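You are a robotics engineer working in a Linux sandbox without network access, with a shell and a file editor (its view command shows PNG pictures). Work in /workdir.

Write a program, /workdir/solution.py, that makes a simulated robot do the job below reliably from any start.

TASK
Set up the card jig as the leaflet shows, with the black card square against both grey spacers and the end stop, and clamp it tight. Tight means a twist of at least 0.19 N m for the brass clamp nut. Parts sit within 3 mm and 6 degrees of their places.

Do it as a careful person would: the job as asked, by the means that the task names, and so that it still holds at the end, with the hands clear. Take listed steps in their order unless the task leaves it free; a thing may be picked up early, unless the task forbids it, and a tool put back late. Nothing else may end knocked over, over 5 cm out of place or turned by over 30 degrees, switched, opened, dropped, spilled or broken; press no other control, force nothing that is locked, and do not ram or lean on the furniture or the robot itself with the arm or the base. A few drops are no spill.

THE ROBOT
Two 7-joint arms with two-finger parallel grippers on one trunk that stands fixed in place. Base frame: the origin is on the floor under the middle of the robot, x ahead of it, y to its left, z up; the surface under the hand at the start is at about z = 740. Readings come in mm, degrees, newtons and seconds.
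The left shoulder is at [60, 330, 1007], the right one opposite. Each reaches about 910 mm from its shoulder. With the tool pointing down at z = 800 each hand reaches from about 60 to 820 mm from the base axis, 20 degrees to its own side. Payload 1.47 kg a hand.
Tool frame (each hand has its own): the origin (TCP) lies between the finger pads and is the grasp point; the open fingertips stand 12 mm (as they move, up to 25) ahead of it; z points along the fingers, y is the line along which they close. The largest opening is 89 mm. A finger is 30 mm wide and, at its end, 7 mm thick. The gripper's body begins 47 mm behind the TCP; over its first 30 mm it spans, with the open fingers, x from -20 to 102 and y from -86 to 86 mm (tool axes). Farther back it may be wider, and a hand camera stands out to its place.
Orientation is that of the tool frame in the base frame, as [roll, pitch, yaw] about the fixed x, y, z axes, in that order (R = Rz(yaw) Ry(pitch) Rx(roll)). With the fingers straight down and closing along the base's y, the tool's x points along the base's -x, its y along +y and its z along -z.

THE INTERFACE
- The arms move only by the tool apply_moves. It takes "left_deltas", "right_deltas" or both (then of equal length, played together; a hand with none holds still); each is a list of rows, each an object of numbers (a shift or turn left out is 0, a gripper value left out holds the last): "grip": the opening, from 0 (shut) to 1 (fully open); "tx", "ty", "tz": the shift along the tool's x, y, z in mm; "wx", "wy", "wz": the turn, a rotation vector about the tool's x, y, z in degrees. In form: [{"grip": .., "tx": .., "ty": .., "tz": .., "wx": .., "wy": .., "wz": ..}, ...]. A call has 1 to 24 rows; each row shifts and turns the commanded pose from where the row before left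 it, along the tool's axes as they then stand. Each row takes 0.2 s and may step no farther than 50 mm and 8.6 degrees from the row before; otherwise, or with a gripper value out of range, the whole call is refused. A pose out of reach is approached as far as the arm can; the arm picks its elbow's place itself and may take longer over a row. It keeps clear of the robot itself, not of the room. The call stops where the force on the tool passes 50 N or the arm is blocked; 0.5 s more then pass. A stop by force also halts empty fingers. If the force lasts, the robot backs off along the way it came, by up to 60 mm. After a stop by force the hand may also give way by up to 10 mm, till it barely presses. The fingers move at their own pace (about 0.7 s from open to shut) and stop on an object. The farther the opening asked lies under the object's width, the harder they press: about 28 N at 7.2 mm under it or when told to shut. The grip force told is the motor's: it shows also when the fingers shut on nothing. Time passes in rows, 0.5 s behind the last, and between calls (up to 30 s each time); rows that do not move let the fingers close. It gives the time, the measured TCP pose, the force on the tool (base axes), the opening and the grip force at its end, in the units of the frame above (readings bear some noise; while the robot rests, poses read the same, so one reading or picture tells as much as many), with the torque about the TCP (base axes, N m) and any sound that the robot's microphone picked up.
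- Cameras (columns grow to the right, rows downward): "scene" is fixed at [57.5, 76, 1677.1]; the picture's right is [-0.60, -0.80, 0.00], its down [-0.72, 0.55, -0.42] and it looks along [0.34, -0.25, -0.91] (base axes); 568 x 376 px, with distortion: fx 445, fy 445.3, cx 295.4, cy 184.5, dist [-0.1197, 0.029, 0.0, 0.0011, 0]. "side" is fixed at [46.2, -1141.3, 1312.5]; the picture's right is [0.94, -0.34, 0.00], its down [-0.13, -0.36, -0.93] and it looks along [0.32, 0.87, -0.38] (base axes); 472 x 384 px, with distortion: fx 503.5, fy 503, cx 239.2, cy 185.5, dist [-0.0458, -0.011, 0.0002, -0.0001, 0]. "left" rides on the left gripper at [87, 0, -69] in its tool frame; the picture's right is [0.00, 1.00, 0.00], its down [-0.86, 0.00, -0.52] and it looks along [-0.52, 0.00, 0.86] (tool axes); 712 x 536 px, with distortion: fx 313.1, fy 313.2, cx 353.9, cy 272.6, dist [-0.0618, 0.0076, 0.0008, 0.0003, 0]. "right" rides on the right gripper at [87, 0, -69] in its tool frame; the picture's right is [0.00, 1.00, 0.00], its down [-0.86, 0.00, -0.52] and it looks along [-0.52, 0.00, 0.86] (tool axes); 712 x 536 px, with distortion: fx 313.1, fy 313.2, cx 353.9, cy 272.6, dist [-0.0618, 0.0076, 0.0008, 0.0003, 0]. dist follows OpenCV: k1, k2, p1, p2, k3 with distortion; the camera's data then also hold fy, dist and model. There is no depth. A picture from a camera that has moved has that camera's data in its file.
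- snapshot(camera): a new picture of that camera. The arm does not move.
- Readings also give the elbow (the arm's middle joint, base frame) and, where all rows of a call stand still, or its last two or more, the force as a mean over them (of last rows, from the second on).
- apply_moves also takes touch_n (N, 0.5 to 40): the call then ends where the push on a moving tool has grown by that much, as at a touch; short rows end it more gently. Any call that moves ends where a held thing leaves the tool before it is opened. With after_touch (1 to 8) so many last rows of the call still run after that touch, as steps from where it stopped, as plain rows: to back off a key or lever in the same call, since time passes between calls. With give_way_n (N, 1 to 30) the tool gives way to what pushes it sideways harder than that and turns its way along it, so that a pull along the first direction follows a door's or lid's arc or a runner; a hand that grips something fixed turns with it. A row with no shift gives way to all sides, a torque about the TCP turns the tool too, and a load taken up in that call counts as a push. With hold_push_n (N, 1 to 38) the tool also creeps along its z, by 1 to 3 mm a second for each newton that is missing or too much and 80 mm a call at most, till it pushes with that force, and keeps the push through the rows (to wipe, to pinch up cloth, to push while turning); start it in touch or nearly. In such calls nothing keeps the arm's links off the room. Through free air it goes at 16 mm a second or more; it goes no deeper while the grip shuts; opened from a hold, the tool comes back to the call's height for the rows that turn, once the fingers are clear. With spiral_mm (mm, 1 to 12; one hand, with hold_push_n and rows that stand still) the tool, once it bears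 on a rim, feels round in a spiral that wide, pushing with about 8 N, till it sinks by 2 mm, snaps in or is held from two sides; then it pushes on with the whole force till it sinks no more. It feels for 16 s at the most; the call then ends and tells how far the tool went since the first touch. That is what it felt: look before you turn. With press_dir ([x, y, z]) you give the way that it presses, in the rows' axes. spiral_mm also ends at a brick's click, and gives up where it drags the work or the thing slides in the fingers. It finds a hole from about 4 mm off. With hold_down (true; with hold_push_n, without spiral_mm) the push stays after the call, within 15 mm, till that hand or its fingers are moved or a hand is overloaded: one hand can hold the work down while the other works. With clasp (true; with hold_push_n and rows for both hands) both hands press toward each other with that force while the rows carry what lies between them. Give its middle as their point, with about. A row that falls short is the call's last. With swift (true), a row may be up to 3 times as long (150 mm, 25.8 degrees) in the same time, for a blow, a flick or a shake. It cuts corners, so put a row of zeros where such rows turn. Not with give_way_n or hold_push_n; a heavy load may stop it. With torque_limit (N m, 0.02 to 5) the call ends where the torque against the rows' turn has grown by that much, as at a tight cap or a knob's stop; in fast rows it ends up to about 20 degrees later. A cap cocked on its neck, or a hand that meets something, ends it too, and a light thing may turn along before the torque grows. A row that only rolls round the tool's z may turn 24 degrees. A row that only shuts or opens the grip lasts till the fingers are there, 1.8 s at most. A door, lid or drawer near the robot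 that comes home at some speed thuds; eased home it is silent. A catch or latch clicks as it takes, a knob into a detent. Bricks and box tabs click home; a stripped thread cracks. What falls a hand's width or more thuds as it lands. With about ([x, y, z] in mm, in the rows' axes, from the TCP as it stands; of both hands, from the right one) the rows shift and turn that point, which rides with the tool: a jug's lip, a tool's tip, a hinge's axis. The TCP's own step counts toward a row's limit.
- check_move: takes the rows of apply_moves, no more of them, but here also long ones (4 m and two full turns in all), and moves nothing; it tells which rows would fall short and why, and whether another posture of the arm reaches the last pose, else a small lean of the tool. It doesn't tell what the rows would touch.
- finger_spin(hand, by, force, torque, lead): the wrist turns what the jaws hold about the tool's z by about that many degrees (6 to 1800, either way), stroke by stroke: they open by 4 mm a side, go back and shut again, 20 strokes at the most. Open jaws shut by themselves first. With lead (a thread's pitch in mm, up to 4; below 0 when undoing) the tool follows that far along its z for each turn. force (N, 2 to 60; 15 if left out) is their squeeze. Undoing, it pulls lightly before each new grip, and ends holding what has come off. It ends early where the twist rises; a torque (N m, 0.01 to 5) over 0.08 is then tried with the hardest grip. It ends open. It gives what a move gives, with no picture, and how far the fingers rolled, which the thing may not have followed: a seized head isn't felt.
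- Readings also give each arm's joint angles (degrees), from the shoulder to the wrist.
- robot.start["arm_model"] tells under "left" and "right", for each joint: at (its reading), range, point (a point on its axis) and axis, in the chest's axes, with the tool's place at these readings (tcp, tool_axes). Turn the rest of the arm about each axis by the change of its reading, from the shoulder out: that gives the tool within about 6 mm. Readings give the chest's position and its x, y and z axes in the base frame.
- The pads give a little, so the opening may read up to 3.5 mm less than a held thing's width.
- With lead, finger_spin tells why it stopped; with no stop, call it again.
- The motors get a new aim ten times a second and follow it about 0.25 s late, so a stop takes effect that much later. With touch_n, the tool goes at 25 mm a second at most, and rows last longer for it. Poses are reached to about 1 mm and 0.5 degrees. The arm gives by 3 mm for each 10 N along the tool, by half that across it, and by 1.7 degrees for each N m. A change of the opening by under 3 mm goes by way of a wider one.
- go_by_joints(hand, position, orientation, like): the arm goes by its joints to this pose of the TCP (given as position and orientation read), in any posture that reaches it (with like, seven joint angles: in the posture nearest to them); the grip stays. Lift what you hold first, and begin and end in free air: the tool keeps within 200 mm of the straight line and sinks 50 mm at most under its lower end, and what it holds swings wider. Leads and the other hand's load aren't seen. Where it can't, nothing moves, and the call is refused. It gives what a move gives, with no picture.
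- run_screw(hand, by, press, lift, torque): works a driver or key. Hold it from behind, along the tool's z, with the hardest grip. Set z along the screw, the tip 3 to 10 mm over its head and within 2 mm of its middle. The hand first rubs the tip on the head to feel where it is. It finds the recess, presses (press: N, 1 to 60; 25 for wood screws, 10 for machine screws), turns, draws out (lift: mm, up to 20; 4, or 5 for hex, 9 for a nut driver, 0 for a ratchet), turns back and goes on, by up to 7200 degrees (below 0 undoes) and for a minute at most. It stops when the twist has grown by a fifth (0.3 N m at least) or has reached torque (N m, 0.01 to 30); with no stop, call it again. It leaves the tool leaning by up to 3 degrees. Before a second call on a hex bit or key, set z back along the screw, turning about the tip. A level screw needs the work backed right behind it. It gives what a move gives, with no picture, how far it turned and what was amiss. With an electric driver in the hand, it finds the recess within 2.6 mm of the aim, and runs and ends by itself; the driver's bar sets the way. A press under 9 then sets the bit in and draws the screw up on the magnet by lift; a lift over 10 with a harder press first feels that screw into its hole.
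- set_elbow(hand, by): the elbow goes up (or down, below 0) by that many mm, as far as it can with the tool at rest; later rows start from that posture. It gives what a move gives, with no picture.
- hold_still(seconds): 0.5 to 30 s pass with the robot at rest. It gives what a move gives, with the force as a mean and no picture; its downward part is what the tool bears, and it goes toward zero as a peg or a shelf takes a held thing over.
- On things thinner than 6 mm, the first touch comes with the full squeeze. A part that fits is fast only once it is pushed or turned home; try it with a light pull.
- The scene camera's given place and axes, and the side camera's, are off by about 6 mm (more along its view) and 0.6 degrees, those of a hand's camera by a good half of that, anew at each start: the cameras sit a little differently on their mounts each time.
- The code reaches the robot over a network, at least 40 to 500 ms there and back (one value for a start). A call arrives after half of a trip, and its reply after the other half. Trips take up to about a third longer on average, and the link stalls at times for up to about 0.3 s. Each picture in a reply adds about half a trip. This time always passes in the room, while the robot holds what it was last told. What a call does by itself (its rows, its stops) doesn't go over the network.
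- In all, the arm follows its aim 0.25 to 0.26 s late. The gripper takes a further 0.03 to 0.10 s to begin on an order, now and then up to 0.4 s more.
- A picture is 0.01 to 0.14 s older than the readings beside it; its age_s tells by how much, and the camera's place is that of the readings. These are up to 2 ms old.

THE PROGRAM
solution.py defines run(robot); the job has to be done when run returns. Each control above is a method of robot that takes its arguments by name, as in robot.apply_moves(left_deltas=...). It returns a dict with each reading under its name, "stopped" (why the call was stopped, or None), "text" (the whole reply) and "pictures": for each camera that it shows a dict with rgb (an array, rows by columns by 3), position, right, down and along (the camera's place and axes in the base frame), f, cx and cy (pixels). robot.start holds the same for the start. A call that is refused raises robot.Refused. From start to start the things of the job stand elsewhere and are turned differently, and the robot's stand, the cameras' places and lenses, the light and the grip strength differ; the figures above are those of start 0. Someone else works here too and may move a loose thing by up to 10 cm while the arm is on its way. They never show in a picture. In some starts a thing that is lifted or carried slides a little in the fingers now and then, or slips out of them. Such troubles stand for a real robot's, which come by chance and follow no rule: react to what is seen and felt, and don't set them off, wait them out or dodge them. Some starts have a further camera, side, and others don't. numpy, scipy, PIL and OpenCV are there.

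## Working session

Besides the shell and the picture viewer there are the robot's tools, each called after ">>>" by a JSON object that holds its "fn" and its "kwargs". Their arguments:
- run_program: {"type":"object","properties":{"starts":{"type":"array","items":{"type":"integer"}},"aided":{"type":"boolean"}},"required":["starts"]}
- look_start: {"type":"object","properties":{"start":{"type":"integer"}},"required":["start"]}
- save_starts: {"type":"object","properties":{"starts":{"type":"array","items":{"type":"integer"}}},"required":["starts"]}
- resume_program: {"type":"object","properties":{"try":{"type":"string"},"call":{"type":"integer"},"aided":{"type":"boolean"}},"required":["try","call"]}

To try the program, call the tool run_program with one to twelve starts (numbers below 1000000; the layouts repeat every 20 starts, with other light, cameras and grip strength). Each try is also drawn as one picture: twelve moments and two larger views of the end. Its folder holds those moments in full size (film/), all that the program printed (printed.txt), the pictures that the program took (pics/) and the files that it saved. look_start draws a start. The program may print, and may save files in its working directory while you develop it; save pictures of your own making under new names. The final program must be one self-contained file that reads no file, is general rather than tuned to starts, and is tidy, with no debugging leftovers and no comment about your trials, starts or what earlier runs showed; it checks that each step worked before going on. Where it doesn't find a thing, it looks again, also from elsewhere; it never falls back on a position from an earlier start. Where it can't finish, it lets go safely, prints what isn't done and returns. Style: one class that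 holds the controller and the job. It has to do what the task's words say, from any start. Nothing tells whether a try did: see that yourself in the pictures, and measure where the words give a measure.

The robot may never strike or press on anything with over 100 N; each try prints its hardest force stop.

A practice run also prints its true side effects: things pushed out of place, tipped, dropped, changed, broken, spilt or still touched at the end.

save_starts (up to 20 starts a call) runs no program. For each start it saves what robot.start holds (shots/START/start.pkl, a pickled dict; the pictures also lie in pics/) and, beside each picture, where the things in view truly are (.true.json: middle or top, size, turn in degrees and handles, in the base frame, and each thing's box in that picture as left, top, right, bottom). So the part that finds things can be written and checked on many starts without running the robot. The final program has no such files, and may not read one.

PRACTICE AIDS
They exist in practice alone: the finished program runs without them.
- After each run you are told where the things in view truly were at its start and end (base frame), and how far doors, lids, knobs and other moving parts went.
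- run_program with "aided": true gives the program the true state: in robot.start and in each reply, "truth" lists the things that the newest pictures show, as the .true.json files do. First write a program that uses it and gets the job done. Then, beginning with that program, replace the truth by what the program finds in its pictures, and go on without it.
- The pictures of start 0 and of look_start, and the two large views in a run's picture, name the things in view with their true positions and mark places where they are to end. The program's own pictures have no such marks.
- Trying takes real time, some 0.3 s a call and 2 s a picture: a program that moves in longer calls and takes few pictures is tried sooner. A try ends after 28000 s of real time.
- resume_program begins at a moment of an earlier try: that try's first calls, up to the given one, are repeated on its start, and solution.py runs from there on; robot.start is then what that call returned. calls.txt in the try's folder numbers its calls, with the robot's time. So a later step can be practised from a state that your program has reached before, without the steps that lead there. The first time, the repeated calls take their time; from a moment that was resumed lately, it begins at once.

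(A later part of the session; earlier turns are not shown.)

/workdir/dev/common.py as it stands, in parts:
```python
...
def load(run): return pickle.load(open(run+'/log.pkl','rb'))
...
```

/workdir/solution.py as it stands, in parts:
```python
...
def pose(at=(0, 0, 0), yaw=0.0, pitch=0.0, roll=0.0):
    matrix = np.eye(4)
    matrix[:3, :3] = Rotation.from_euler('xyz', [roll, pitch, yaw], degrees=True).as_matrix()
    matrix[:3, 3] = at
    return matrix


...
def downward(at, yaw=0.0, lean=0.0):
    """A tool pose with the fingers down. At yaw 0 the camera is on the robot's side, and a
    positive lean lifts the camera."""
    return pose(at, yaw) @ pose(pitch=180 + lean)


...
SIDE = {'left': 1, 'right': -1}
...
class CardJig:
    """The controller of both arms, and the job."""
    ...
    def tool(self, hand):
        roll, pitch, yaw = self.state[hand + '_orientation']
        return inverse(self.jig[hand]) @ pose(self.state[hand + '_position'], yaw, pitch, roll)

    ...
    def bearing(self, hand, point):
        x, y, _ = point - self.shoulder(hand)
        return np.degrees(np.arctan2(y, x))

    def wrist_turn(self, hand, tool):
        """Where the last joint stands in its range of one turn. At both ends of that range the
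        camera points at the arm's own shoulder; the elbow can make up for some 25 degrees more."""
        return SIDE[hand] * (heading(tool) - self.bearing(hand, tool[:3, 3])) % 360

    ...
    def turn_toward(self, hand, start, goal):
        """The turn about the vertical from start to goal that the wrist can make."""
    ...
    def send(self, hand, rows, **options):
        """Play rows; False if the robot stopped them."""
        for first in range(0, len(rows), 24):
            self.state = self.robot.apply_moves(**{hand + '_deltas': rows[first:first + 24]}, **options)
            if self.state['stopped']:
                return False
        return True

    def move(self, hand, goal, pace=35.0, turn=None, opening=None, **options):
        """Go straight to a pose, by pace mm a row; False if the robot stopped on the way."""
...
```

>>> {"fn": "run_program", "kwargs": {"starts": [41,42,46,52], "aided": true}}

```text
start 41: the program ran to its end; ended at 624 s after 253 calls; force stops 0; side effects: none; picture: runs/009_start41/film.png
truly, at the start (base frame, mm): riser block middle [459.0, 47.0, 754.0], turned -88.0 degrees; end stop middle [501.0, -269.0, 758.0], turned -89.0 degrees; grey spacer middle [670.0, 232.0, 748.0], turned 58.0 degrees; grey spacer middle [666.0, 128.0, 748.0], turned -30.0 degrees; metal card middle [563.0, 45.0, 760.0], turned -90.0 degrees; toe clamp middle [570.0, -251.0, 759.0], turned -90.0 degrees; brass clamp nut middle [427.0, -106.0, 755.0], turned -163.0 degrees; jig plate middle [522.0, -101.0, 771.0], turned -90.0 degrees; card jig board middle [515.0, -105.0, 751.0], turned -90.0 degrees; guide bush middle [447.0, 235.0, 758.0], turned -90.0 degrees; cup stem middle [555.0, 195.0, 770.0], turned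 -90.0 degrees; flange disc middle [465.0, 150.0, 752.0], turned -80.0 degrees; suction cup middle [447.0, 295.0, 759.0], turned -90.0 degrees; hose fitting middle [555.0, 135.0, 765.0], turned -90.0 degrees; steel flange nut middle [447.0, 355.0, 755.0], turned -90.0 degrees; flange stand middle [537.0, 338.0, 787.0], turned -90.0 degrees
truly, at the end (base frame, mm): riser block middle [520.0, -94.0, 766.0], turned -90.0 degrees; end stop middle [573.0, -94.0, 770.0], turned -90.0 degrees; grey spacer middle [491.0, -52.0, 768.0], turned -24.0 degrees; grey spacer middle [548.0, -52.0, 768.0], turned 54.0 degrees; metal card middle [521.0, -93.0, 772.0], turned -90.0 degrees; toe clamp middle [520.0, -146.0, 770.0], turned -90.0 degrees; brass clamp nut middle [520.0, -143.0, 788.0], turned -145.0 degrees; suction cup middle [447.0, 295.0, 759.0], turned -90.0 degrees; steel flange nut middle [447.0, 355.0, 755.0], turned -90.0 degrees; guide bush middle [447.0, 235.0, 758.0], turned -90.0 degrees; steel flange nut middle [447.0, 415.0, 755.0], turned -90.0 degrees; flange stand middle [537.0, 338.0, 787.0], turned -90.0 degrees; suction head board middle [515.0, 325.0, 755.0], turned -90.0 degrees; flange disc middle [465.0, 150.0, 752.0], turned -80.0 degrees; suction arm middle [512.0, 503.0, 761.0], turned 0.0 degrees; cup stem middle [555.0, 195.0, 770.0], turned -90.0 degrees
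    fit take brass nut [-95.6  -5.5  -3.6  -0.9   0.2 -56.5] 0.99 moved [-0.   0.1  0.   0.   0.  -0. ] pic 48
[425 c220] < take -> True held [   0.6    0.    22.8  179.8   -0.1 -120.1] w 24.10
[437 c224]    fit measure_hold brass nut [ -2.5 -43.   48.4  -0.5   0.4   0.4] 0.97 moved [-0.  -0.9 -0.5 -0.6  0.4 -0. ] pic 49
[437 c224] < measure_hold -> True [   1.3   -0.4   23.4  179.2   -0.5 -120.1] pic 49
      call 227 apply_moves ['move', 'shift', 'push_on_pins'] {'stopped': 'stopped in row 10 (right hand): the force on the tool changed by as mu'} F [0.9, 0.2, -1.1] w 22.8
[442 c227] < push_on_pins -> True [ -2.2 -42.9  34.2  -0.2   0.1   0.2]
[445 c229] < let_go -> [ -2.2 -42.9  34.2  -0.2   0.1   0.2]
[445 c230]    fit place brass nut [ -2.1 -42.9  34.3  -0.3   0.1   0.2] 0.93 moved [ 0.1 -0.1  0.2 -0.1  0.   0. ] pic 50
[445 c230] < is_seated step brass nut [ -2.1 -42.9  34.3  -0.3   0.1   0.2] -> True
The brass nut is in its place.
[456 c234]    fit square_card grey spacer [ 26.   48.4   7.1   0.   -0.2 133.2] 0.80 moved [-0.3  0.  -0.  -0.   0.  -1.1] pic 51
[456 c234]    fit square_card grey spacer [-30.8  49.1   7.    0.1  -0.4 -92.4] 0.75 moved [ 0.1  0.1 -0.   0.   0.   1.3] pic 51
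[456 c234]    fit square_card end stop [50.5  6.9  9.7  0.1 -0.  89.6] 0.76 moved [-0.3 -0.   0.   0.  -0.  -0.2] pic 51
[456 c234]    fit square_card black card [-1.6  7.3 12.5  0.  -0.  -0.3] 0.95 moved [ 0.  -0.2  0.1  0.  -0.  -0.1] pic 51
[456 c234]    gaps (-0.24, 0.12, 0.14)
      call 243 finger_spin ['g', 'run', 'run'] {'fingers rolled': 1170.0, 'strokes': 7} F [0.1, 0.6, 0.4] w 35.4
      call 244 finger_spin ['g', 'run', 'run'] {'stopped': 'the twist at the wrist rose to the torque asked for', 'fingers rolled': 1026.0, 'strokes': 8} F [0.6, -0.1, -0.6] w 35.4
[608 c247] < tighten -> None (brass nut, [ -1.9 -42.5  27.6  -0.    0.    0. ])
[618 c251]    fit square_card grey spacer [ 25.8  48.3   7.    0.   -0.2 133. ] 0.80 moved [-0.   0.2 -0.   0.   0.  -0.3] pic 53
[618 c251]    fit square_card grey spacer [-30.9  48.9   7.    0.1  -0.4 -94.1] 0.75 moved [ 0.1 -0.1 -0.  -0.  -0.  -1.7] pic 53
[618 c251]    fit square_card end stop [50.3  6.7  9.7  0.1 -0.  89.7] 0.75 moved [-0.2  0.2 -0.   0.   0.   0.1] pic 53
[618 c251]    fit square_card black card [-1.9  7.2 12.4  0.  -0.  -0.3] 0.94 moved [-0.3 -0.1 -0.1  0.   0.  -0. ] pic 53
[618 c251]    gaps (-0.22, 0.11, 0.25)
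The card is square and clamped tight.
[624 c253] end; real 950.37 cpu 114.97 pictures 54

start 42: the program ran to its end; ended at 780 s after 308 calls; force stops 0; side effects: none; picture: runs/009_start42/film.png
truly, at the start (base frame, mm): riser block middle [480.0, 91.0, 752.0], turned 18.0 degrees; end stop middle [376.0, -200.0, 758.0], turned 107.0 degrees; grey spacer middle [499.0, 278.0, 748.0], turned 1.0 degrees; grey spacer middle [510.0, 188.0, 748.0], turned -137.0 degrees; metal card middle [414.0, 94.0, 762.0], turned -91.0 degrees; toe clamp middle [489.0, -186.0, 745.0], turned -83.0 degrees; brass clamp nut middle [281.0, -212.0, 755.0], turned -155.0 degrees; cup stem middle [405.0, 245.0, 770.0], turned -90.0 degrees; hose fitting middle [405.0, 185.0, 765.0], turned -90.0 degrees; flange stand middle [387.0, 388.0, 787.0], turned -90.0 degrees; jig plate middle [372.0, -51.0, 771.0], turned -90.0 degrees; card jig board middle [365.0, -55.0, 751.0], turned -90.0 degrees; suction head board middle [365.0, 375.0, 755.0], turned -90.0 degrees; guide bush middle [297.0, 285.0, 758.0], turned -90.0 degrees; card jig leaflet middle [630.0, -59.0, 864.0], turned -91.0 degrees; suction cup middle [297.0, 345.0, 759.0], turned -90.0 degrees
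truly, at the end (base frame, mm): riser block middle [368.0, -45.0, 766.0], turned 88.0 degrees; end stop middle [420.0, -47.0, 770.0], turned -92.0 degrees; grey spacer middle [341.0, -1.0, 768.0], turned 70.0 degrees; grey spacer middle [397.0, -3.0, 768.0], turned -69.0 degrees; metal card middle [368.0, -43.0, 772.0], turned -92.0 degrees; toe clamp middle [366.0, -98.0, 770.0], turned -92.0 degrees; brass clamp nut middle [366.0, -95.0, 788.0], turned -133.0 degrees; suction cup middle [297.0, 345.0, 759.0], turned -90.0 degrees; guide bush middle [297.0, 285.0, 758.0], turned -90.0 degrees; cup stem middle [405.0, 245.0, 770.0], turned -90.0 degrees; flange stand middle [387.0, 388.0, 787.0], turned -90.0 degrees; steel flange nut middle [297.0, 405.0, 755.0], turned -90.0 degrees; suction head board middle [365.0, 375.0, 755.0], turned -90.0 degrees; flange disc middle [315.0, 200.0, 752.0], turned -80.0 degrees; steel flange nut middle [297.0, 465.0, 755.0], turned -90.0 degrees; hose fitting middle [405.0, 185.0, 765.0], turned -90.0 degrees
truly, parts that move: amber laser shield slides from 0 (shut) to 165 (open) mm: 165 at the start, 165 to 165 on the way, 165 at the end
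 step brass nut [ -91.2 -161.7   -5.     0.     0.     0.8] -> False
[521 c246] < plan brass nut [ -91.2 -161.7   -5.     0.     0.     0.8] -> {part=brass nut hand=left held=[  0.    0.   22.9 180.    0.  180. ] across=24.00 room=7 cost=2.00 target=[ -2.5 -42.5  28.    0.    0.   60. ]}
[534 c250]    fit take brass nut [ -91.2 -160.8   -4.9   -0.    -0.     1.2] 1.00 moved [ 0.   0.8  0.  -0.  -0.  -0. ] pic 50
[540 c254] < take -> True held [   0.3    0.    23.7 -180.     0.2 -179.9] w 23.90
[545 c257]    fit measure_hold brass nut [ -4.8 -43.1  49.8  -0.1   0.2  59.6] 0.92 moved [-0.9  0.1  0.7 -0.   0.1  0. ] pic 51
[545 c257] < measure_hold -> True [   1.2    0.1   23.   180.     0.1 -179.9] pic 51
      call 261 apply_moves ['move', 'shift', 'push_on_pins'] {'stopped': 'stopped in row 10 (left hand): the force on the tool changed by as muc'} F [-0.5, 0.2, -0.4] w 23.6
[552 c261] < push_on_pins -> True [ -3.  -43.   35.2  -0.1   0.3  60. ]
[555 c263] < let_go -> [ -3.  -43.   35.2  -0.1   0.3  60. ]
[555 c264]    fit place brass nut [ -3.  -42.7  34.7  -0.2   0.4  60. ] 0.85 moved [ 0.2  0.2 -0.5 -0.   0.1 -0. ] pic 52
[555 c264] < is_seated step brass nut [ -3.  -42.7  34.7  -0.2   0.4  60. ] -> True
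The brass nut is in its place.
[566 c269]    fit square_card grey spacer [26.2 50.   7.5 -0.  -0.2 79.7] 0.80 moved [ 0.4 -0.1 -0.   0.   0.   1.8] pic 53
[566 c269]    fit square_card grey spacer [-30.6  50.    7.5  -0.3   1.   74.6] 0.85 moved [ 0.3 -0.1 -0.   0.   0.  -1.4] pic 53
[566 c269]    fit square_card end stop [50.2  7.5 10.6  0.  -0.  89.6] 0.77 moved [ 0.3 -0.2 -0.   0.   0.   0. ] pic 53
[566 c269]    fit square_card black card [-1.6  9.2 12.7 -0.  -0.  -0.5] 0.95 moved [ 0.1  0.3  0.1 -0.  -0.  -0. ] pic 53
[566 c269]    gaps (-0.50, -0.99, -0.04)
      call 278 finger_spin ['g', 'run', 'run'] {'fingers rolled': 1170.0, 'strokes': 7} F [0.0, 0.2, 0.3] w 35.9
      call 279 finger_spin ['g', 'run', 'run'] {'stopped': 'the twist at the wrist rose to the torque asked for', 'fingers rolled': 1033.0, 'strokes': 8} F [0.4, -1.1, 0.3] w 35.1
      call 292 finger_spin ['g', 'run', 'run'] {'stopped': 'the twist at the wrist rose to the torque asked for', 'fingers rolled': 25.0, 'strokes': 2} F [0.4, 0.0, -0.2] w 35.2
      call 303 finger_spin ['g', 'run', 'run'] {'stopped': 'the jaws are shut, and hold nothing'} F [0.1, 0.3, 0.0] w 0.0
Not finished: the nut is not tight. Still to do: clamping.
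[780 c308] end; real 1106.26 cpu 139.56 pictures 57

start 46: the program ran to its end; ended at 599 s after 299 calls; force stops 0; side effects: none; picture: runs/009_start46/film.png
truly, at the start (base frame, mm): riser block middle [637.0, 49.0, 750.0], turned 179.0 degrees; end stop middle [524.0, -119.0, 758.0], turned 145.0 degrees; grey spacer middle [656.0, 336.0, 748.0], turned -143.0 degrees; grey spacer middle [666.0, 257.0, 748.0], turned 176.0 degrees; metal card middle [563.0, 145.0, 760.0], turned -90.0 degrees; toe clamp middle [636.0, -63.0, 745.0], turned -89.0 degrees; brass clamp nut middle [592.0, -153.0, 755.0], turned -33.0 degrees; flange disc middle [465.0, 250.0, 752.0], turned -80.0 degrees; guide bush middle [447.0, 335.0, 758.0], turned -90.0 degrees; hose fitting middle [555.0, 235.0, 765.0], turned -90.0 degrees; cup stem middle [555.0, 295.0, 770.0], turned -90.0 degrees; suction cup middle [447.0, 395.0, 759.0], turned -90.0 degrees; jig plate middle [523.0, -1.0, 771.0], turned -90.0 degrees; card jig board middle [515.0, -5.0, 751.0], turned -90.0 degrees; steel flange nut middle [447.0, 455.0, 755.0], turned -90.0 degrees; suction head board middle [515.0, 425.0, 755.0], turned -90.0 degrees
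truly, at the end (base frame, mm): riser block middle [520.0, 7.0, 766.0], turned 90.0 degrees; end stop middle [573.0, 7.0, 770.0], turned 89.0 degrees; grey spacer middle [492.0, 49.0, 768.0], turned 121.0 degrees; grey spacer middle [549.0, 48.0, 768.0], turned -110.0 degrees; metal card middle [521.0, 7.0, 772.0], turned -91.0 degrees; toe clamp middle [636.0, -63.0, 745.0], turned -89.0 degrees; brass clamp nut middle [592.0, -153.0, 755.0], turned -33.0 degrees; suction cup middle [447.0, 395.0, 759.0], turned -90.0 degrees; guide bush middle [447.0, 335.0, 758.0], turned -90.0 degrees; steel flange nut middle [447.0, 455.0, 755.0], turned -90.0 degrees; steel flange nut middle [447.0, 515.0, 755.0], turned -90.0 degrees; flange disc middle [465.0, 250.0, 752.0], turned -80.0 degrees; suction head board middle [515.0, 425.0, 755.0], turned -90.0 degrees; flange stand middle [537.0, 438.0, 787.0], turned -90.0 degrees; cup stem middle [555.0, 295.0, 770.0], turned -90.0 degrees; hose fitting middle [555.0, 235.0, 765.0], turned -90.0 degrees
180. ] w 36.00
[560 c278] < scan -> ([113.7 -62.2 -15.4  -0.  -12.  -88.9]) pic 58 (( clamp, [113.7 -62.2 -15.4]), (ss nut, [  69.3 -151.6   -4.6]))
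[564 c280] !! travel failed left [ 128.2  -52.5   86.8 -173.3    2.6  170.3] at [ 151.3  -15.2   86.8 -173.     2.7  174.1] (175.30, -81.50, -90.90, 57.40, -79.50, 86.90, -133.20) stretch 612.27 wrist 22.83
[565 c282] < scan -> ([113.5 -62.4 -15.4   0.  -12.  -88.9]) pic 59 (( clamp, [113.5 -62.4 -15.4]), (ss nut, [  69.2 -151.6   -4.6]))
[565 c282] < inspect toe clamp [113.4 -62.1 -15.1] -> ([113.5 -62.2 -15.1  -0.  -12.  -88.9], (view, view))
[565 c282] < is_seated step toe clamp [113.5 -62.2 -15.1  -0.  -12.  -88.9] -> False
[565 c282] < plan toe clamp [113.5 -62.2 -15.1  -0.  -12.  -88.9] -> {part=toe clamp hand=left held=[  8.    0.   30.6 180.    8.  180. ] across=22.00 room=7 cost=26.28 target=[ -2.5 -45.9  10.5   0.    0.  -90. ]}
[576 c286] !! travel failed left [ 113.5  -65.8   48.  -180.     4.    91.1] at [ 145.5  -14.7   98.  -174.2    2.3 -138.8] (175.00, -80.60, -89.30, 61.50, -85.10, 89.70, -82.30) stretch 614.88 wrist 305.49
[576 c286] < take -> False held [  8.    0.   30.6 180.    8.  180. ] w 35.70
[579 c289] < scan -> ([113.7 -62.  -15.5   0.  -12.  -88.8]) pic 60 (( clamp, [113.7 -62.  -15.5]), (ss nut, [  69.2 -151.6   -4.6]))
[583 c291] !! travel failed left [ 128.3  -52.6   86.8 -173.3    2.6  170.3] at [ 149.9  -16.4   87.1 -173.5    2.5  176.8] (175.70, -80.50, -92.50, 57.50, -78.30, 86.40, -130.20) stretch 612.39 wrist 22.83
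[584 c293] < scan -> ([113.7 -62.3 -15.4   0.  -12.  -88.8]) pic 61 (( clamp, [113.7 -62.3 -15.4]), (ss nut, [  69.5 -151.4   -4.5]))
[584 c293] < inspect toe clamp [113.5 -62.2 -15.1] -> ([113.6 -62.  -15.1   0.  -12.  -88.8], (view, view))
[584 c293] < is_seated step toe clamp [113.6 -62.  -15.1   0.  -12.  -88.8] -> False
[584 c293] < plan toe clamp [113.6 -62.  -15.1   0.  -12.  -88.8] -> {part=toe clamp hand=left held=[  8.    0.   30.6 180.    8.  180. ] across=22.00 room=7 cost=26.11 target=[ -2.5 -45.9  10.5   0.    0.  -90. ]}
[595 c297] !! travel failed left [113.6 -65.6  48.  180.    4.   91.2] at [ 144.3  -13.7  100.5 -175.     2.  -136.9] (175.60, -78.40, -92.60, 60.40, -81.40, 88.80, -81.00) stretch 614.84 wrist 305.60
[595 c297] < take -> False held [  8.    0.   30.6 180.    8.  180. ] w 36.00
Not finished: the toe clamp could not be put in its place. Still to do: toe clamp, brass nut, clamping.
[599 c299] end; real 891.22 cpu 204.30 pictures 62

start 52: the program ran to its end; ended at 554 s after 244 calls; force stops 0; side effects: none; picture: runs/009_start52/film.png
truly, at the start (base frame, mm): riser block middle [486.0, 48.0, 754.0], turned -18.0 degrees; end stop middle [488.0, -227.0, 758.0], turned 135.0 degrees; grey spacer middle [710.0, 192.0, 748.0], turned -14.0 degrees; grey spacer middle [702.0, 142.0, 748.0], turned -10.0 degrees; metal card middle [613.0, 45.0, 760.0], turned -90.0 degrees; toe clamp middle [710.0, -269.0, 751.0], turned -125.0 degrees; brass clamp nut middle [701.0, -56.0, 747.0], turned -179.0 degrees; jig plate middle [572.0, -101.0, 771.0], turned -90.0 degrees; card jig board middle [565.0, -105.0, 751.0], turned -90.0 degrees; guide bush middle [497.0, 235.0, 758.0], turned -90.0 degrees; suction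 cup middle [497.0, 295.0, 759.0], turned -90.0 degrees; flange disc middle [515.0, 150.0, 752.0], turned -80.0 degrees; cup stem middle [605.0, 195.0, 770.0], turned -90.0 degrees; steel flange nut middle [497.0, 355.0, 755.0], turned -90.0 degrees; hose fitting middle [605.0, 135.0, 765.0], turned -90.0 degrees; suction head board middle [565.0, 325.0, 755.0], turned -90.0 degrees
truly, at the end (base frame, mm): riser block middle [486.0, 48.0, 754.0], turned -18.0 degrees; end stop middle [488.0, -227.0, 758.0], turned 135.0 degrees; grey spacer middle [710.0, 192.0, 748.0], turned -14.0 degrees; grey spacer middle [702.0, 142.0, 748.0], turned -10.0 degrees; metal card middle [613.0, 45.0, 760.0], turned -90.0 degrees; toe clamp middle [710.0, -269.0, 751.0], turned -125.0 degrees; brass clamp nut middle [701.0, -56.0, 747.0], turned -179.0 degrees; suction cup middle [497.0, 295.0, 759.0], turned -90.0 degrees; steel flange nut middle [497.0, 355.0, 755.0], turned -90.0 degrees; guide bush middle [497.0, 235.0, 758.0], turned -90.0 degrees; steel flange nut middle [497.0, 415.0, 755.0], turned -90.0 degrees; flange stand middle [587.0, 338.0, 787.0], turned -90.0 degrees; suction head board middle [565.0, 325.0, 755.0], turned -90.0 degrees; flange disc middle [515.0, 150.0, 752.0], turned -80.0 degrees; suction arm middle [562.0, 503.0, 761.0], turned 0.0 degrees; cup stem middle [605.0, 195.0, 770.0], turned -90.0 degrees
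0, -92.70, 69.00, -67.20, 99.80, -127.70) stretch 585.51 wrist 23.46
[480 c212] < scan -> ([-86.4 148.6  -5.9  -0.    0.   72.4]) pic 36 ((k card, [ 40.7 145.4   0.6]), ( block, [-86.4 148.6  -5.9]), (d stop, [ -84.8 -126.8   -2.5]), (spacer, [129.9 242.9 -12.4]), (ss nut, [128.6  44.4 -13.3]), ( clamp, [ 137.1 -168.3   -8.9]))
[480 c212] < inspect riser block [-86.4 148.4  -6.1] -> ([-86.4 148.5  -6.   -0.    0.   72.5], (view, view))
[480 c212] < is_seated step riser block [-86.4 148.5  -6.   -0.    0.   72.5] -> False
[480 c212] < plan riser block [-86.4 148.5  -6.   -0.    0.   72.5] -> {part=riser block hand=right held=[  0.    0.   20.9 180.    0.  180. ] across=48.00 room=7 cost=1.46 target=[-2.5  7.5  6.   0.   0.   0. ]}
[495 c215]    fit take riser block [-86.4 149.   -5.7   0.   -0.   72.4] 1.00 moved [ 0.3  0.1 -0.   0.  -0.  -0.1] pic 37
[505 c223] < take -> False held [  0.    0.   20.9 180.    0.  180. ] w 62.10
[516 c227] < scan -> ([-86.3 148.3  -5.6  -0.   -0.   72.5]) pic 38 ((k card, [ 40.8 145.5   0.5]), ( block, [-86.3 148.3  -5.6]), (d stop, [ -84.8 -126.8   -2.5]), (spacer, [129.9 242.9 -12.4]), (ss nut, [128.6  44.4 -13.3]), ( clamp, [ 137.1 -168.3   -8.9]))
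[521 c229] !! travel failed right [ -49.7  159.3   90.   180.   -12.  -163.5] at [ -30.5  135.3   90.1 -179.9  -12.3 -166.6] (175.70, -77.10, -92.50, 69.20, -67.40, 99.90, -127.60) stretch 585.56 wrist 23.46
[522 c231] < scan -> ([-86.3 148.3  -5.9  -0.    0.   72.5]) pic 39 ((k card, [ 40.8 145.3   0.5]), ( block, [-86.3 148.3  -5.9]), (d stop, [ -84.8 -126.8   -2.5]), (spacer, [129.9 242.9 -12.4]), (ss nut, [128.6  44.4 -13.3]), ( clamp, [ 137.1 -168.3   -8.9]))
[522 c231] < inspect riser block [-86.4 148.5  -6. ] -> ([-86.3 148.3  -5.9   0.   -0.   72.5], (view, view))
[522 c231] < is_seated step riser block [-86.3 148.3  -5.9   0.   -0.   72.5] -> False
[522 c231] < plan riser block [-86.3 148.3  -5.9   0.   -0.   72.5] -> {part=riser block hand=right held=[  0.    0.   20.9 180.    0.  180. ] across=48.00 room=7 cost=1.40 target=[-2.5  7.5  6.   0.   0.   0. ]}
[536 c234]    fit take riser block [-86.7 148.4  -6.1   0.    0.   72.4] 1.00 moved [-0.   0.2 -0.   0.   0.  -0.1] pic 40
[546 c241] < take -> False held [  0.    0.   20.9 180.    0.  180. ] w 62.00
Not finished: the riser block could not be put in its place. Still to do: riser block, grey spacer, grey spacer, end stop, black card, toe clamp, brass nut, clamping.
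[554 c244] end; real 685.50 cpu 110.84 pictures 41
```

```bash
cd /workdir; cut -c1-240 runs/009_start52/printed.txt | grep -v "< scan" | head -30; echo; sed -n 1,50p runs/009_start52/calls.txt | cut -c1-200
```

```text
[25 c16]    calibrate ([ 1.9  0.3 -6.8  0.3 -0.4 -0.2], [ 2.5 -0.6 -0.2  0.   0.   0.1], 0.99)
[25 c16]    leaflet [318.9  -2.1  66.7   0.   29.5   0.1]
[53 c21] !! travel failed right [ -49.9  159.4   89.7 -180.   -12.  -163.5] at [ -29.5  135.2   89.7  180.   -12.1 -166.8] (175.60, -77.50, -92.00, 69.20, -68.00, 100.10, -127.40) stretch 585.35 wrist 23.46
[54 c23] < inspect riser block [-86.6 148.5  -6.4] -> ([-86.3 148.5  -5.9   0.   -0.   72.5], (view, view))
[54 c23] < is_seated step riser block [-86.3 148.5  -5.9   0.   -0.   72.5] -> False
[54 c23] < plan riser block [-86.3 148.5  -5.9   0.   -0.   72.5] -> {part=riser block hand=right held=[  0.    0.   20.9 180.    0.  180. ] across=48.00 room=7 cost=1.40 target=[-2.5  7.5  6.   0.   0.   0. ]}
[69 c26]    fit take riser block [-86.6 148.9  -5.7   0.    0.   72.3] 1.00 moved [ 0.2  0.4 -0.   0.  -0.  -0.1] pic 7
[80 c34] < take -> False held [  0.    0.   20.9 180.    0.  180. ] w 62.00
[96 c40] !! travel failed right [ -49.5  159.3   90.2 -180.   -12.  -163.5] at [ -28.4  133.7   90.5  180.   -12.1 -166.7] (175.50, -79.40, -89.20, 68.90, -70.70, 101.90, -127.10) stretch 585.68 wrist 23.46
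[97 c42] < inspect riser block [-86.3 148.5  -5.9] -> ([-86.4 148.5  -6.   -0.   -0.   72.4], (view, view))
[97 c42] < is_seated step riser block [-86.4 148.5  -6.   -0.   -0.   72.4] -> False
[97 c42] < plan riser block [-86.4 148.5  -6.   -0.   -0.   72.4] -> {part=riser block hand=right held=[  0.    0.   20.9 180.    0.  180. ] across=48.00 room=7 cost=1.41 target=[-2.5  7.5  6.   0.   0.   0. ]}
[111 c45]    fit take riser block [-86.8 148.9  -5.9   0.    0.   72.3] 1.00 moved [ 0.2  0.4 -0.   0.   0.  -0.1] pic 10
[120 c53] < take -> False held [  0.    0.   20.9 180.    0.  180. ] w 62.10
[138 c59] !! travel failed right [ -49.6  159.4   90.1 -180.   -12.  -163.5] at [ -31.6  136.6   90.   179.9  -11.9 -166.5] (175.40, -76.80, -92.90, 70.00, -67.00, 99.10, -127.40) stretch 585.59 wrist 23.46
[139 c61] < inspect riser block [-86.4 148.5  -6. ] -> ([-86.3 148.4  -6.   -0.   -0.   72.5], (view, view))
[139 c61] < is_seated step riser block [-86.3 148.4  -6.   -0.   -0.   72.5] -> False
[139 c61] < plan riser block [-86.3 148.4  -6.   -0.   -0.   72.5] -> {part=riser block hand=right held=[  0.    0.   20.9 180.    0.  180. ] across=48.00 room=7 cost=1.40 target=[-2.5  7.5  6.   0.   0.   0. ]}
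[153 c64]    fit take riser block [-86.7 148.2  -6.2   0.   -0.   72.4] 1.00 moved [-0.2  0.2  0.   0.  -0.  -0. ] pic 13
[164 c72] < take -> False held [  0.    0.   20.9 180.    0.  180. ] w 62.10
[180 c78] !! travel failed right [ -49.6  159.3   90.1 -180.   -12.  -163.5] at [ -31.2  136.9   89.6  179.9  -11.9 -166.6] (175.50, -77.60, -91.80, 69.70, -68.20, 99.80, -127.20) stretch 585.62 wrist 23.46
[182 c80] < inspect riser block [-86.3 148.4  -6. ] -> ([-86.4 148.4  -5.9   0.   -0.   72.5], (view, view))
[182 c80] < is_seated step riser block [-86.4 148.4  -5.9   0.   -0.   72.5] -> False
[182 c80] < plan riser block [-86.4 148.4  -5.9   0.   -0.   72.5] -> {part=riser block hand=right held=[  0.    0.   20.9 180.    0.  180. ] across=48.00 room=7 cost=1.40 target=[-2.5  7.5  6.   0.   0.   0. ]}
[196 c83]    fit take riser block [-86.2 148.5  -5.7   0.    0.   72.4] 1.00 moved [ 0.1 -0.1 -0.   0.   0.  -0. ] pic 16
[206 c90] < take -> False held [  0.    0.   20.9 180.    0.  180. ] w 62.20
[223 c96] !! travel failed right [ -49.7  159.3   90.2  180.   -12.  -163.5] at [ -31.   136.6   90.3  179.8  -11.9 -166.3] (175.50, -77.50, -91.80, 69.60, -68.10, 99.90, -127.50) stretch 585.51 wrist 23.46
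[224 c98] < inspect riser block [-86.4 148.4  -5.9] -> ([-86.4 148.4  -5.9  -0.   -0.   72.4], (view, view))
[224 c98] < is_seated step riser block [-86.4 148.4  -5.9  -0.   -0.   72.4] -> False
[224 c98] < plan riser block [-86.4 148.4  -5.9  -0.   -0.   72.4] -> {part=riser block hand=right held=[  0.    0.   20.9 180.    0.  180. ] across=48.00 room=7 cost=1.40 target=[-2.5  7.5  6.   0.   0.   0. ]}

1 4.4 s apply_moves
2 6.2 s apply_moves
3 7.5 s hold_still
4 7.8 s snapshot
5 9.5 s apply_moves
6 10.8 s hold_still
7 11.1 s snapshot
8 13.6 s apply_moves
9 14.9 s hold_still
10 15.2 s snapshot
11 18.9 s apply_moves
12 20.2 s hold_still
13 20.4 s snapshot
14 23.7 s apply_moves
15 24.9 s hold_still
16 25.2 s snapshot
17 46.4 s apply_moves
18 47.7 s hold_still
19 48.0 s snapshot
20 51.9 s apply_moves
21 52.8 s apply_moves
22 54.2 s hold_still
23 54.5 s snapshot
24 64.5 s apply_moves
25 68.7 s apply_moves
26 69.0 s snapshot
27 70.5 s apply_moves
28 71.9 s apply_moves
29 72.9 s apply_moves
30 74.6 s apply_moves
31 75.8 s apply_moves
32 76.9 s apply_moves
33 78.6 s apply_moves
34 80.0 s apply_moves
35 85.7 s apply_moves
36 89.6 s apply_moves
37 90.8 s hold_still
38 91.1 s snapshot
39 95.0 s apply_moves
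40 96.0 s apply_moves
41 97.2 s hold_still
42 97.5 s snapshot
43 106.8 s apply_moves
44 111.0 s apply_moves
45 111.2 s snapshot
46 112.5 s apply_moves
47 113.8 s apply_moves
48 114.8 s apply_moves
49 115.7 s apply_moves
50 116.8 s apply_moves
```

```bash
cd /workdir; cut -c1-240 runs/009_start42/printed.txt | grep -v "< scan" | grep -v "fit measure_hold" | head -40;  cut -c1-240 runs/009_start42/printed.txt | tail -22
```

```text
[28 c16]    calibrate ([-0.1  1.6  2.9 -0.2  0.1  0. ], [ 6.5 -4.8  0.4  0.   0.  -0.1], 1.00)
[28 c16]    leaflet [328.5  -1.6  68.9   0.   28.7   0.3]
[70 c33]    calibrate ([-0.7  1.9 -4.8  0.4 -0.1 -0.4], [ 0.1  0.3 -0.1  0.   0.   0.2], 1.00)
[98 c39] < inspect riser block [107.4 141.6  -8.6] -> ([107.4 141.4  -8.   -8.9   3.  -72.6], (view, view))
[98 c39] < is_seated step riser block [107.4 141.4  -8.   -8.9   3.  -72.6] -> False
[98 c39] < plan riser block [107.4 141.4  -8.   -8.9   3.  -72.6] -> {part=riser block hand=left held=[  0.    0.   17.9 180.    0.  -90. ] across=72.00 room=7 cost=20.00 target=[-2.5  7.5  6.   0.   0.   0. ]}
[104 c41]    fit take riser block [107.3 141.4  -8.3  -9.2   2.9 -72.6] 0.89 moved [-0. -0. -0. -0. -0.  0.] pic 12
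[114 c47] < take -> True held [   0.6    0.    18.3 -179.9   -0.   -90. ] w 72.00
      call 50 apply_moves ['move', 'travel', '_travel2'] {'stopped': 'stopped in row 1 (left hand): the held thing left the tool; the comman'} F [-0.4, -0.2, -0.1] w 0.0
[120 c50] !! travel failed left [  -2.5    8.1   42.3 -180.    -0.1  -90. ] at [ -2.1   8.3  52.8 179.8  -0.1 -90. ] (169.30, -34.70, -115.30, 121.90, -41.80, 50.10, -10.70) stretch 410.59 wrist 140.29
[120 c50] < push_on_pins -> False [-2.2  7.6 34.4 -0.   0.2  0. ]
[120 c50] > give_up_hold
The riser block slipped out of the fingers.
[124 c52] < let_go -> [-2.2  7.6 34.4 -0.   0.2  0. ]
[124 c52] < give_up_hold -> None
[139 c58] < inspect riser block [-2.2  7.6  6. ] -> ([ 1.3  7.2 14.3 -0.2 -0.2  1.1], (view, view))
[139 c58] < is_seated step riser block [ 1.3  7.2 14.3 -0.2 -0.2  1.1] -> False
[139 c58] < plan riser block [ 1.3  7.2 14.3 -0.2 -0.2  1.1] -> {part=riser block hand=left held=[  0.    0.   20.9 180.    0.  180. ] across=48.00 room=7 cost=0.00 target=[-2.5  7.5  6.   0.   0.   0. ]}
[149 c60]    fit take riser block [ 1.3  7.  14.3 -0.3 -0.2  1.2] 1.00 moved [-0.  -0.1  0.   0.  -0.   0.1] pic 15
[157 c65] < take -> True held [  -0.1    0.    22.4 -180.    -0.1 -180. ] w 47.90
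[161 c69] < measure_hold -> True [  -0.     0.1   23.  -179.8   -0.1 -179.8] pic 16
[171 c76] < push_on_pins -> True [-3.   7.5  6.3 -0.2 -0.1  0.3]
[175 c78] < let_go -> [-3.   7.5  6.3 -0.2 -0.1  0.3]
[175 c79]    fit place riser block [-3.1  6.9  6.  -0.2 -0.3  0.2] 0.99 moved [-0.1 -0.6 -0.   0.  -0.1 -0.1] pic 17
[175 c79] < is_seated step riser block [-3.1  6.9  6.  -0.2 -0.3  0.2] -> True
The riser block is in its place.
[186 c85] < inspect grey spacer [137.7 238.3 -11.9] -> ([138.  238.1 -12.    0.    0.    0.8], (view, view))
[186 c85] < is_seated step grey spacer [138.  238.1 -12.    0.    0.    0.8] -> False
[186 c85] < plan grey spacer [138.  238.1 -12.    0.    0.    0.8] -> {part=grey spacer hand=left held=[ -0.    0.   22.7 180.    0.  180. ] across=29.00 room=7 cost=2.24 target=[25.5 49.3  8.   0.   0.  75. ]}
[195 c87]    fit take grey spacer [138.  238.4 -12.    0.   -0.    1.9] 0.86 moved [ 0.   0.1 -0.   0.  -0.  -0. ] pic 20
[203 c92] < take -> True held [  -1.2    0.    22.7  180.    -0.1 -180. ] w 28.10
[208 c95] < measure_hold -> True [  -2.1    0.1   23.8 -180.     0.3 -180. ] pic 21
[219 c102] < push_on_pins -> True [26.1 49.4  6.8 -0.1 -0.1 74.7]
[222 c104] < let_go -> [26.1 49.4  6.8 -0.1 -0.1 74.7]
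[222 c105]    fit place grey spacer [26.2 48.8  7.7 -0.  -0.2 74.7] 0.72 moved [-0.6 -0.3 -0.3  0.  -0.1 -0. ] pic 22
[222 c105] < is_seated step grey spacer [26.2 48.8  7.7 -0.  -0.2 74.7] -> True
The grey spacer is in its place.
[232 c111] < inspect grey spacer [127.  329.1 -12.6] -> ([127.2 328.3 -12.   -0.    0.    0.9], (view, view))
[232 c111] < is_seated step grey spacer [127.2 328.3 -12.   -0.    0.    0.9] -> False
[232 c111] < plan grey spacer [127.2 328.3 -12.   -0.    0.    0.9] -> {part=grey spacer hand=left held=[  -0.    -0.    22.7 -180.     0.  -165. ] across=29.00 room=7 cost=3.87 target=[-30.5  49.3   8.    0.    0.   75. ]}
[521 c246] < plan brass nut [ -91.2 -161.7   -5.     0.     0.     0.8] -> {part=brass nut hand=left held=[  0.    0.   22.9 180.    0.  180. ] across=24.00 room=7 cost=2.00 target=[ -2.5 -42.5  28.    0.    0.   60. ]}
[534 c250]    fit take brass nut [ -91.2 -160.8   -4.9   -0.    -0.     1.2] 1.00 moved [ 0.   0.8  0.  -0.  -0.  -0. ] pic 50
[540 c254] < take -> True held [   0.3    0.    23.7 -180.     0.2 -179.9] w 23.90
[545 c257]    fit measure_hold brass nut [ -4.8 -43.1  49.8  -0.1   0.2  59.6] 0.92 moved [-0.9  0.1  0.7 -0.   0.1  0. ] pic 51
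[545 c257] < measure_hold -> True [   1.2    0.1   23.   180.     0.1 -179.9] pic 51
      call 261 apply_moves ['move', 'shift', 'push_on_pins'] {'stopped': 'stopped in row 10 (left hand): the force on the tool changed by as muc'} F [-0.5, 0.2, -0.4] w 23.6
[552 c261] < push_on_pins -> True [ -3.  -43.   35.2  -0.1   0.3  60. ]
[555 c263] < let_go -> [ -3.  -43.   35.2  -0.1   0.3  60. ]
[555 c264]    fit place brass nut [ -3.  -42.7  34.7  -0.2   0.4  60. ] 0.85 moved [ 0.2  0.2 -0.5 -0.   0.1 -0. ] pic 52
[555 c264] < is_seated step brass nut [ -3.  -42.7  34.7  -0.2   0.4  60. ] -> True
The brass nut is in its place.
[566 c269]    fit square_card grey spacer [26.2 50.   7.5 -0.  -0.2 79.7] 0.80 moved [ 0.4 -0.1 -0.   0.   0.   1.8] pic 53
[566 c269]    fit square_card grey spacer [-30.6  50.    7.5  -0.3   1.   74.6] 0.85 moved [ 0.3 -0.1 -0.   0.   0.  -1.4] pic 53
[566 c269]    fit square_card end stop [50.2  7.5 10.6  0.  -0.  89.6] 0.77 moved [ 0.3 -0.2 -0.   0.   0.   0. ] pic 53
[566 c269]    fit square_card black card [-1.6  9.2 12.7 -0.  -0.  -0.5] 0.95 moved [ 0.1  0.3  0.1 -0.  -0.  -0. ] pic 53
[566 c269]    gaps (-0.50, -0.99, -0.04)
      call 278 finger_spin ['g', 'run', 'run'] {'fingers rolled': 1170.0, 'strokes': 7} F [0.0, 0.2, 0.3] w 35.9
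      call 279 finger_spin ['g', 'run', 'run'] {'stopped': 'the twist at the wrist rose to the torque asked for', 'fingers rolled': 1033.0, 'strokes': 8} F [0.4, -1.1, 0.3] w 35.1
      call 292 finger_spin ['g', 'run', 'run'] {'stopped': 'the twist at the wrist rose to the torque asked for', 'fingers rolled': 25.0, 'strokes': 2} F [0.4, 0.0, -0.2] w 35.2
      call 303 finger_spin ['g', 'run', 'run'] {'stopped': 'the jaws are shut, and hold nothing'} F [0.1, 0.3, 0.0] w 0.0
Not finished: the nut is not tight. Still to do: clamping.
[780 c308] end; real 1106.26 cpu 139.56 pictures 57
```

View /workdir/runs/009_start52/film.png

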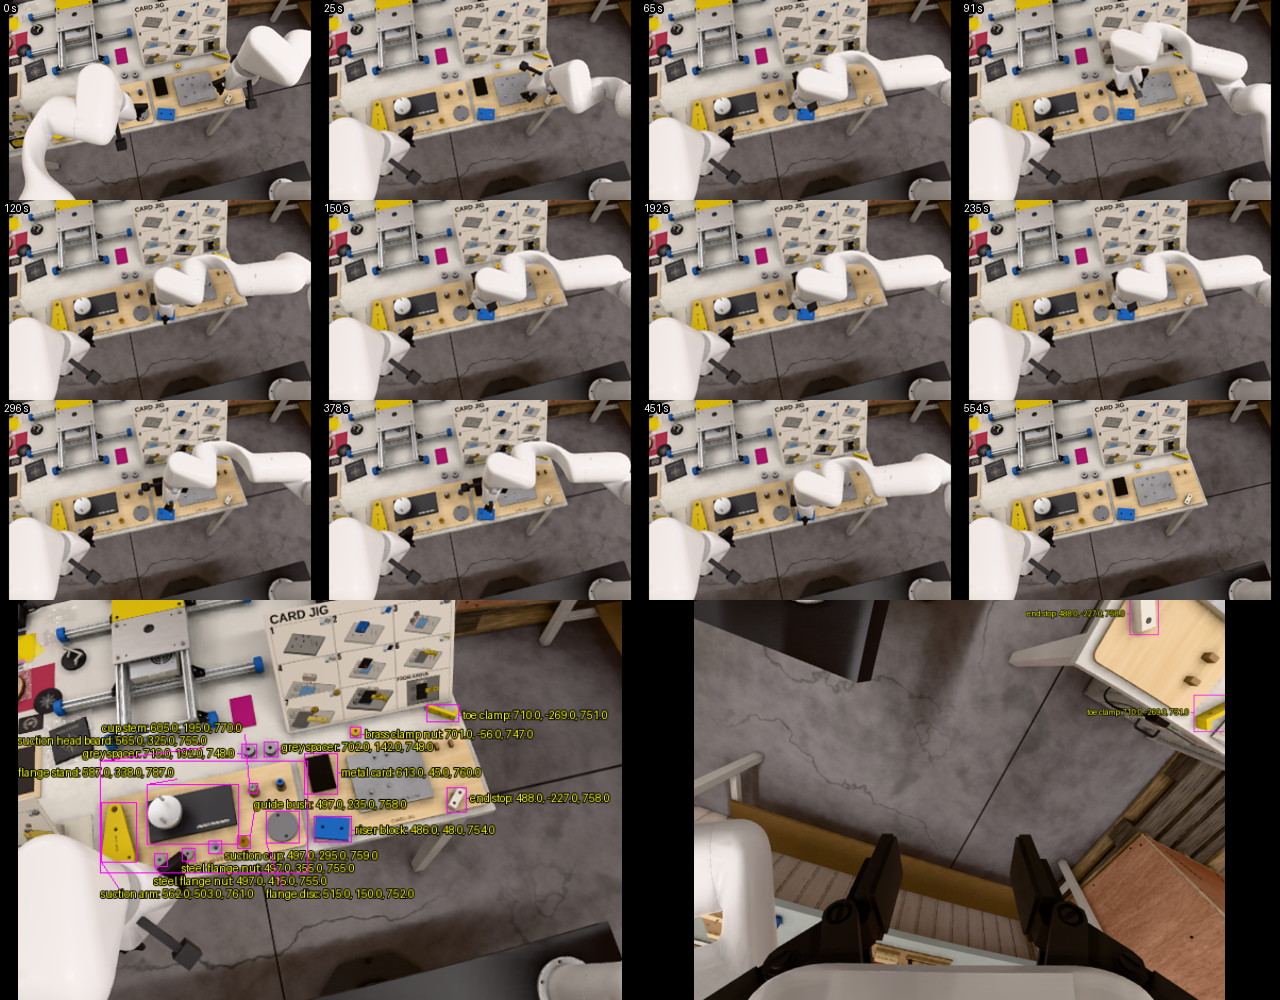

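```bash
cd /workdir; python - <<'E'
import pickle,numpy as np
np.set_printoptions(suppress=True,precision=3,linewidth=170)
for s in (0,12):
    S=pickle.load(open(f'shots/{s}/start.pkl','rb'))
    print({k:v for k,v in S.items() if k not in('pictures','text','arm_model')})
    for h in ('left','right'):
        m=S['arm_model'][h]
        if isinstance(m,dict):
            for k,v in m.items():
                if isinstance(v,list) and isinstance(v[0],dict):
                    for j in v: print(h,k,j)
                else: print(h,k,v)
E
```

```text
{'stopped': None, 'time_s': 0.0, 'left_position': [435.7, 155.8, 1019.6], 'left_orientation': [180.0, 0.0, 180.0], 'left_contact_force': [-0.3, -0.1, 0.8], 'left_moment': [0.03, -0.01, -0.01], 'left_width': 88.8, 'left_grasp_force': 0.1, 'left_joint angles': [39.7, -12.6, -13.5, 121.2, -3.1, 71.1, -152.5], 'left_elbow': [57.0, 347.1, 1301.5], 'right_position': [404.4, -225.2, 1052.0], 'right_orientation': [180.0, 0.0, -180.0], 'right_contact_force': [0.2, 0.1, 0.2], 'right_moment': [-0.01, -0.01, 0.0], 'right_width': 88.8, 'right_grasp_force': 0.0, 'right_joint angles': [77.4, -36.8, -45.0, 124.3, -25.3, 84.2, -138.6], 'right_elbow': [65.2, -481.9, 1264.4], 'chest position': [0.1, 0.0, 1006.9], 'chest axes': [[1.0, -0.0002, 0.0], [0.0002, 1.0, 0.0], [0.0, 0.0, 1.0]]}
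left at [39.74, -12.65, -13.54, 121.23, -3.11, 71.11, -152.48]
left range [[-175.0, 175.0], [-116.0, 118.0], [-175.0, 175.0], [-3.0, 181.0], [-175.0, 175.0], [-95.0, 178.0], [-175.0, 175.0]]
left point [[60.0, 330.0, 0.0], [60.0, 330.0, 0.0], [10.7, 371.0, 285.9], [56.8, 348.6, 297.1], [368.4, 191.0, 259.4], [368.4, 191.0, 259.4], [435.7, 155.9, 162.4]]
left axis [[0.0, 0.0, -1.0], [0.6393, 0.769, 0.0], [0.1684, -0.14, -0.9757], [0.4459, 0.8936, -0.0512], [-0.839, 0.4372, 0.3238], [0.4621, 0.8868, 0.0], [0.0001, 0.0, 1.0]]
left slides [False, False, False, False, False, False, False]
left tcp [435.7, 155.9, 12.6]
left tool_axes [[-1.0, 0.0002, 0.0001], [0.0002, 1.0, 0.0], [-0.0001, 0.0, -1.0]]
right at [77.37, -36.84, -45.04, 124.32, -25.29, 84.16, -138.56]
right range [[-175.0, 175.0], [-116.0, 118.0], [-175.0, 175.0], [-3.0, 181.0], [-175.0, 175.0], [-95.0, 178.0], [-175.0, 175.0]]
right point [[60.0, -330.0, 0.0], [60.0, -330.0, 0.0], [21.6, -501.4, 234.5], [64.3, -480.6, 256.7], [347.1, -275.3, 291.7], [347.1, -275.3, 291.7], [404.2, -225.1, 194.8]]
right axis [[0.0, 0.0, 1.0], [-0.9758, 0.2186, 0.0], [-0.1311, -0.5851, 0.8003], [-0.5657, 0.7071, 0.4243], [0.7463, 0.6579, -0.1014], [-0.6613, 0.7501, -0.0008], [0.0008, -0.0003, -1.0]]
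right slides [False, False, False, False, False, False, False]
right tcp [404.3, -225.2, 45.0]
right tool_axes [[-1.0, 0.0006, -0.0008], [0.0006, 1.0, -0.0003], [0.0008, -0.0003, -1.0]]
{'stopped': None, 'time_s': 0.0, 'left_position': [452.0, 207.1, 997.0], 'left_orientation': [180.0, 0.0, 180.0], 'left_contact_force': [-0.4, 0.2, -0.7], 'left_moment': [-0.02, -0.01, 0.02], 'left_width': 88.7, 'left_grasp_force': 0.0, 'left_joint angles': [79.9, -23.0, -54.8, 124.2, -19.8, 70.6, -145.9], 'left_elbow': [86.9, 420.7, 1288.6], 'right_position': [420.6, -193.2, 1046.1], 'right_orientation': [-180.0, 0.1, 179.9], 'right_contact_force': [-0.1, 0.1, -0.3], 'right_moment': [-0.04, -0.02, 0.0], 'right_width': 88.8, 'right_grasp_force': 0.0, 'right_joint angles': [81.8, -30.4, -48.4, 121.3, -22.6, 80.7, -138.4], 'right_elbow': [80.9, -451.8, 1278.1], 'chest position': [-0.2, -0.0, 1007.1], 'chest axes': [[1.0, -0.0002, 0.0], [0.0002, 1.0, 0.0], [0.0, 0.0, 1.0]]}
left at [79.9, -23.04, -54.83, 124.25, -19.83, 70.63, -145.85]
left range [[-175.0, 175.0], [-116.0, 118.0], [-175.0, 175.0], [-3.0, 181.0], [-175.0, 175.0], [-95.0, 178.0], [-175.0, 175.0]]
left point [[60.0, 330.0, 0.0], [60.0, 330.0, 0.0], [39.9, 442.9, 269.6], [87.0, 423.0, 281.5], [389.2, 249.8, 236.7], [389.2, 249.8, 236.7], [452.1, 207.1, 139.7]]
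left axis [[0.0, 0.0, -1.0], [0.9845, 0.1754, 0.0], [0.0686, -0.3853, -0.9202], [0.4351, 0.8416, -0.32], [-0.7807, 0.5297, 0.3316], [0.5615, 0.8275, 0.0001], [-0.0001, -0.0001, 1.0]]
left slides [False, False, False, False, False, False, False]
left tcp [452.1, 207.2, -10.1]
left tool_axes [[-1.0, 0.0002, -0.0001], [0.0002, 1.0, 0.0001], [0.0001, 0.0001, -1.0]]
right at [81.79, -30.43, -48.36, 121.34, -22.61, 80.7, -138.45]
right range [[-175.0, 175.0], [-116.0, 118.0], [-175.0, 175.0], [-3.0, 181.0], [-175.0, 175.0], [-95.0, 178.0], [-175.0, 175.0]]
right point [[60.0, -330.0, 0.0], [60.0, -330.0, 0.0], [38.8, -476.9, 252.6], [81.9, -452.7, 270.3], [363.5, -243.4, 285.8], [363.5, -243.4, 285.8], [420.5, -193.1, 188.8]]
right axis [[0.0, 0.0, 1.0], [-0.9898, 0.1428, 0.0], [-0.0723, -0.5014, 0.8622], [-0.5656, 0.7327, 0.3786], [0.7393, 0.6539, -0.161], [-0.6626, 0.7489, -0.001], [0.0011, -0.0003, -1.0]]
right slides [False, False, False, False, False, False, False]
right tcp [420.7, -193.1, 39.0]
right tool_axes [[-1.0, 0.0009, -0.0011], [0.0009, 1.0, -0.0003], [0.0011, -0.0003, -1.0]]
```

```bash
cd /workdir; cat src/*.py > solution.py; cat >> solution.py <<'E'

def run(robot):
    np.set_printoptions(suppress=True, precision=1, linewidth=200)
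    j = CardJig(robot); j.jig = dict.fromkeys(SIDE, pose((572, -101, 760))); h = 'right'
    def show(t): print(t, j.tool(h)[:3, 3], 'wt', round(j.wrist_turn(h, j.tool(h))), j.state[h + '_joint angles'], j.state[h + '_elbow'], j.state['time_s'], j.state['stopped'])
    show('start')
    print(robot.check_move(right_deltas=[{'tx': -20., 'ty': -25.}])['text'])
    j.state = robot.set_elbow(hand=h, by=150); show('elbow'); print(j.state['text'])
    def go(at, wt, lean=0, t=''):
        g = downward(at, j.bearing(h, np.array(at, float)) - wt, lean)
        j.move(h, g, 40, j.turn_toward(h, j.tool(h), g)); show(f'go {at} {wt} {lean}')
    go((-50, 160, 90), 23, 12); print(j.state['text'])
    go((-50, 160, 90), 23, 12)
    for k in range(2):
        j.send(h, [{'tz': 0.}] * 12); show('rest')
    go((-50, 160, 90), 90); go((-50, 160, 90), 180); go((-50, 160, 90), 270); go((-50, 160, 90), 340)
    go((0, 0, 90), 340); go((0, 0, 90), 180); go((0, -150, 90), 180); go((0, 0, 90), 180); go((-50, 160, 90), 180)
    j.state = robot.set_elbow(hand=h, by=300); show('elbow')
    go((-50, 160, 90), 90); go((0, -150, 90), 90); go((-50, 160, 90), 90); go((0, -150, 90), 90); go((-50, 160, 90), 90)
    go((-50, 160, 90), 25); go((0, -150, 90), 25); go((-50, 160, 90), 25); go((-50, 160, 90), 180)
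E
python -m py_compile solution.py
```

```text
(no output)
```

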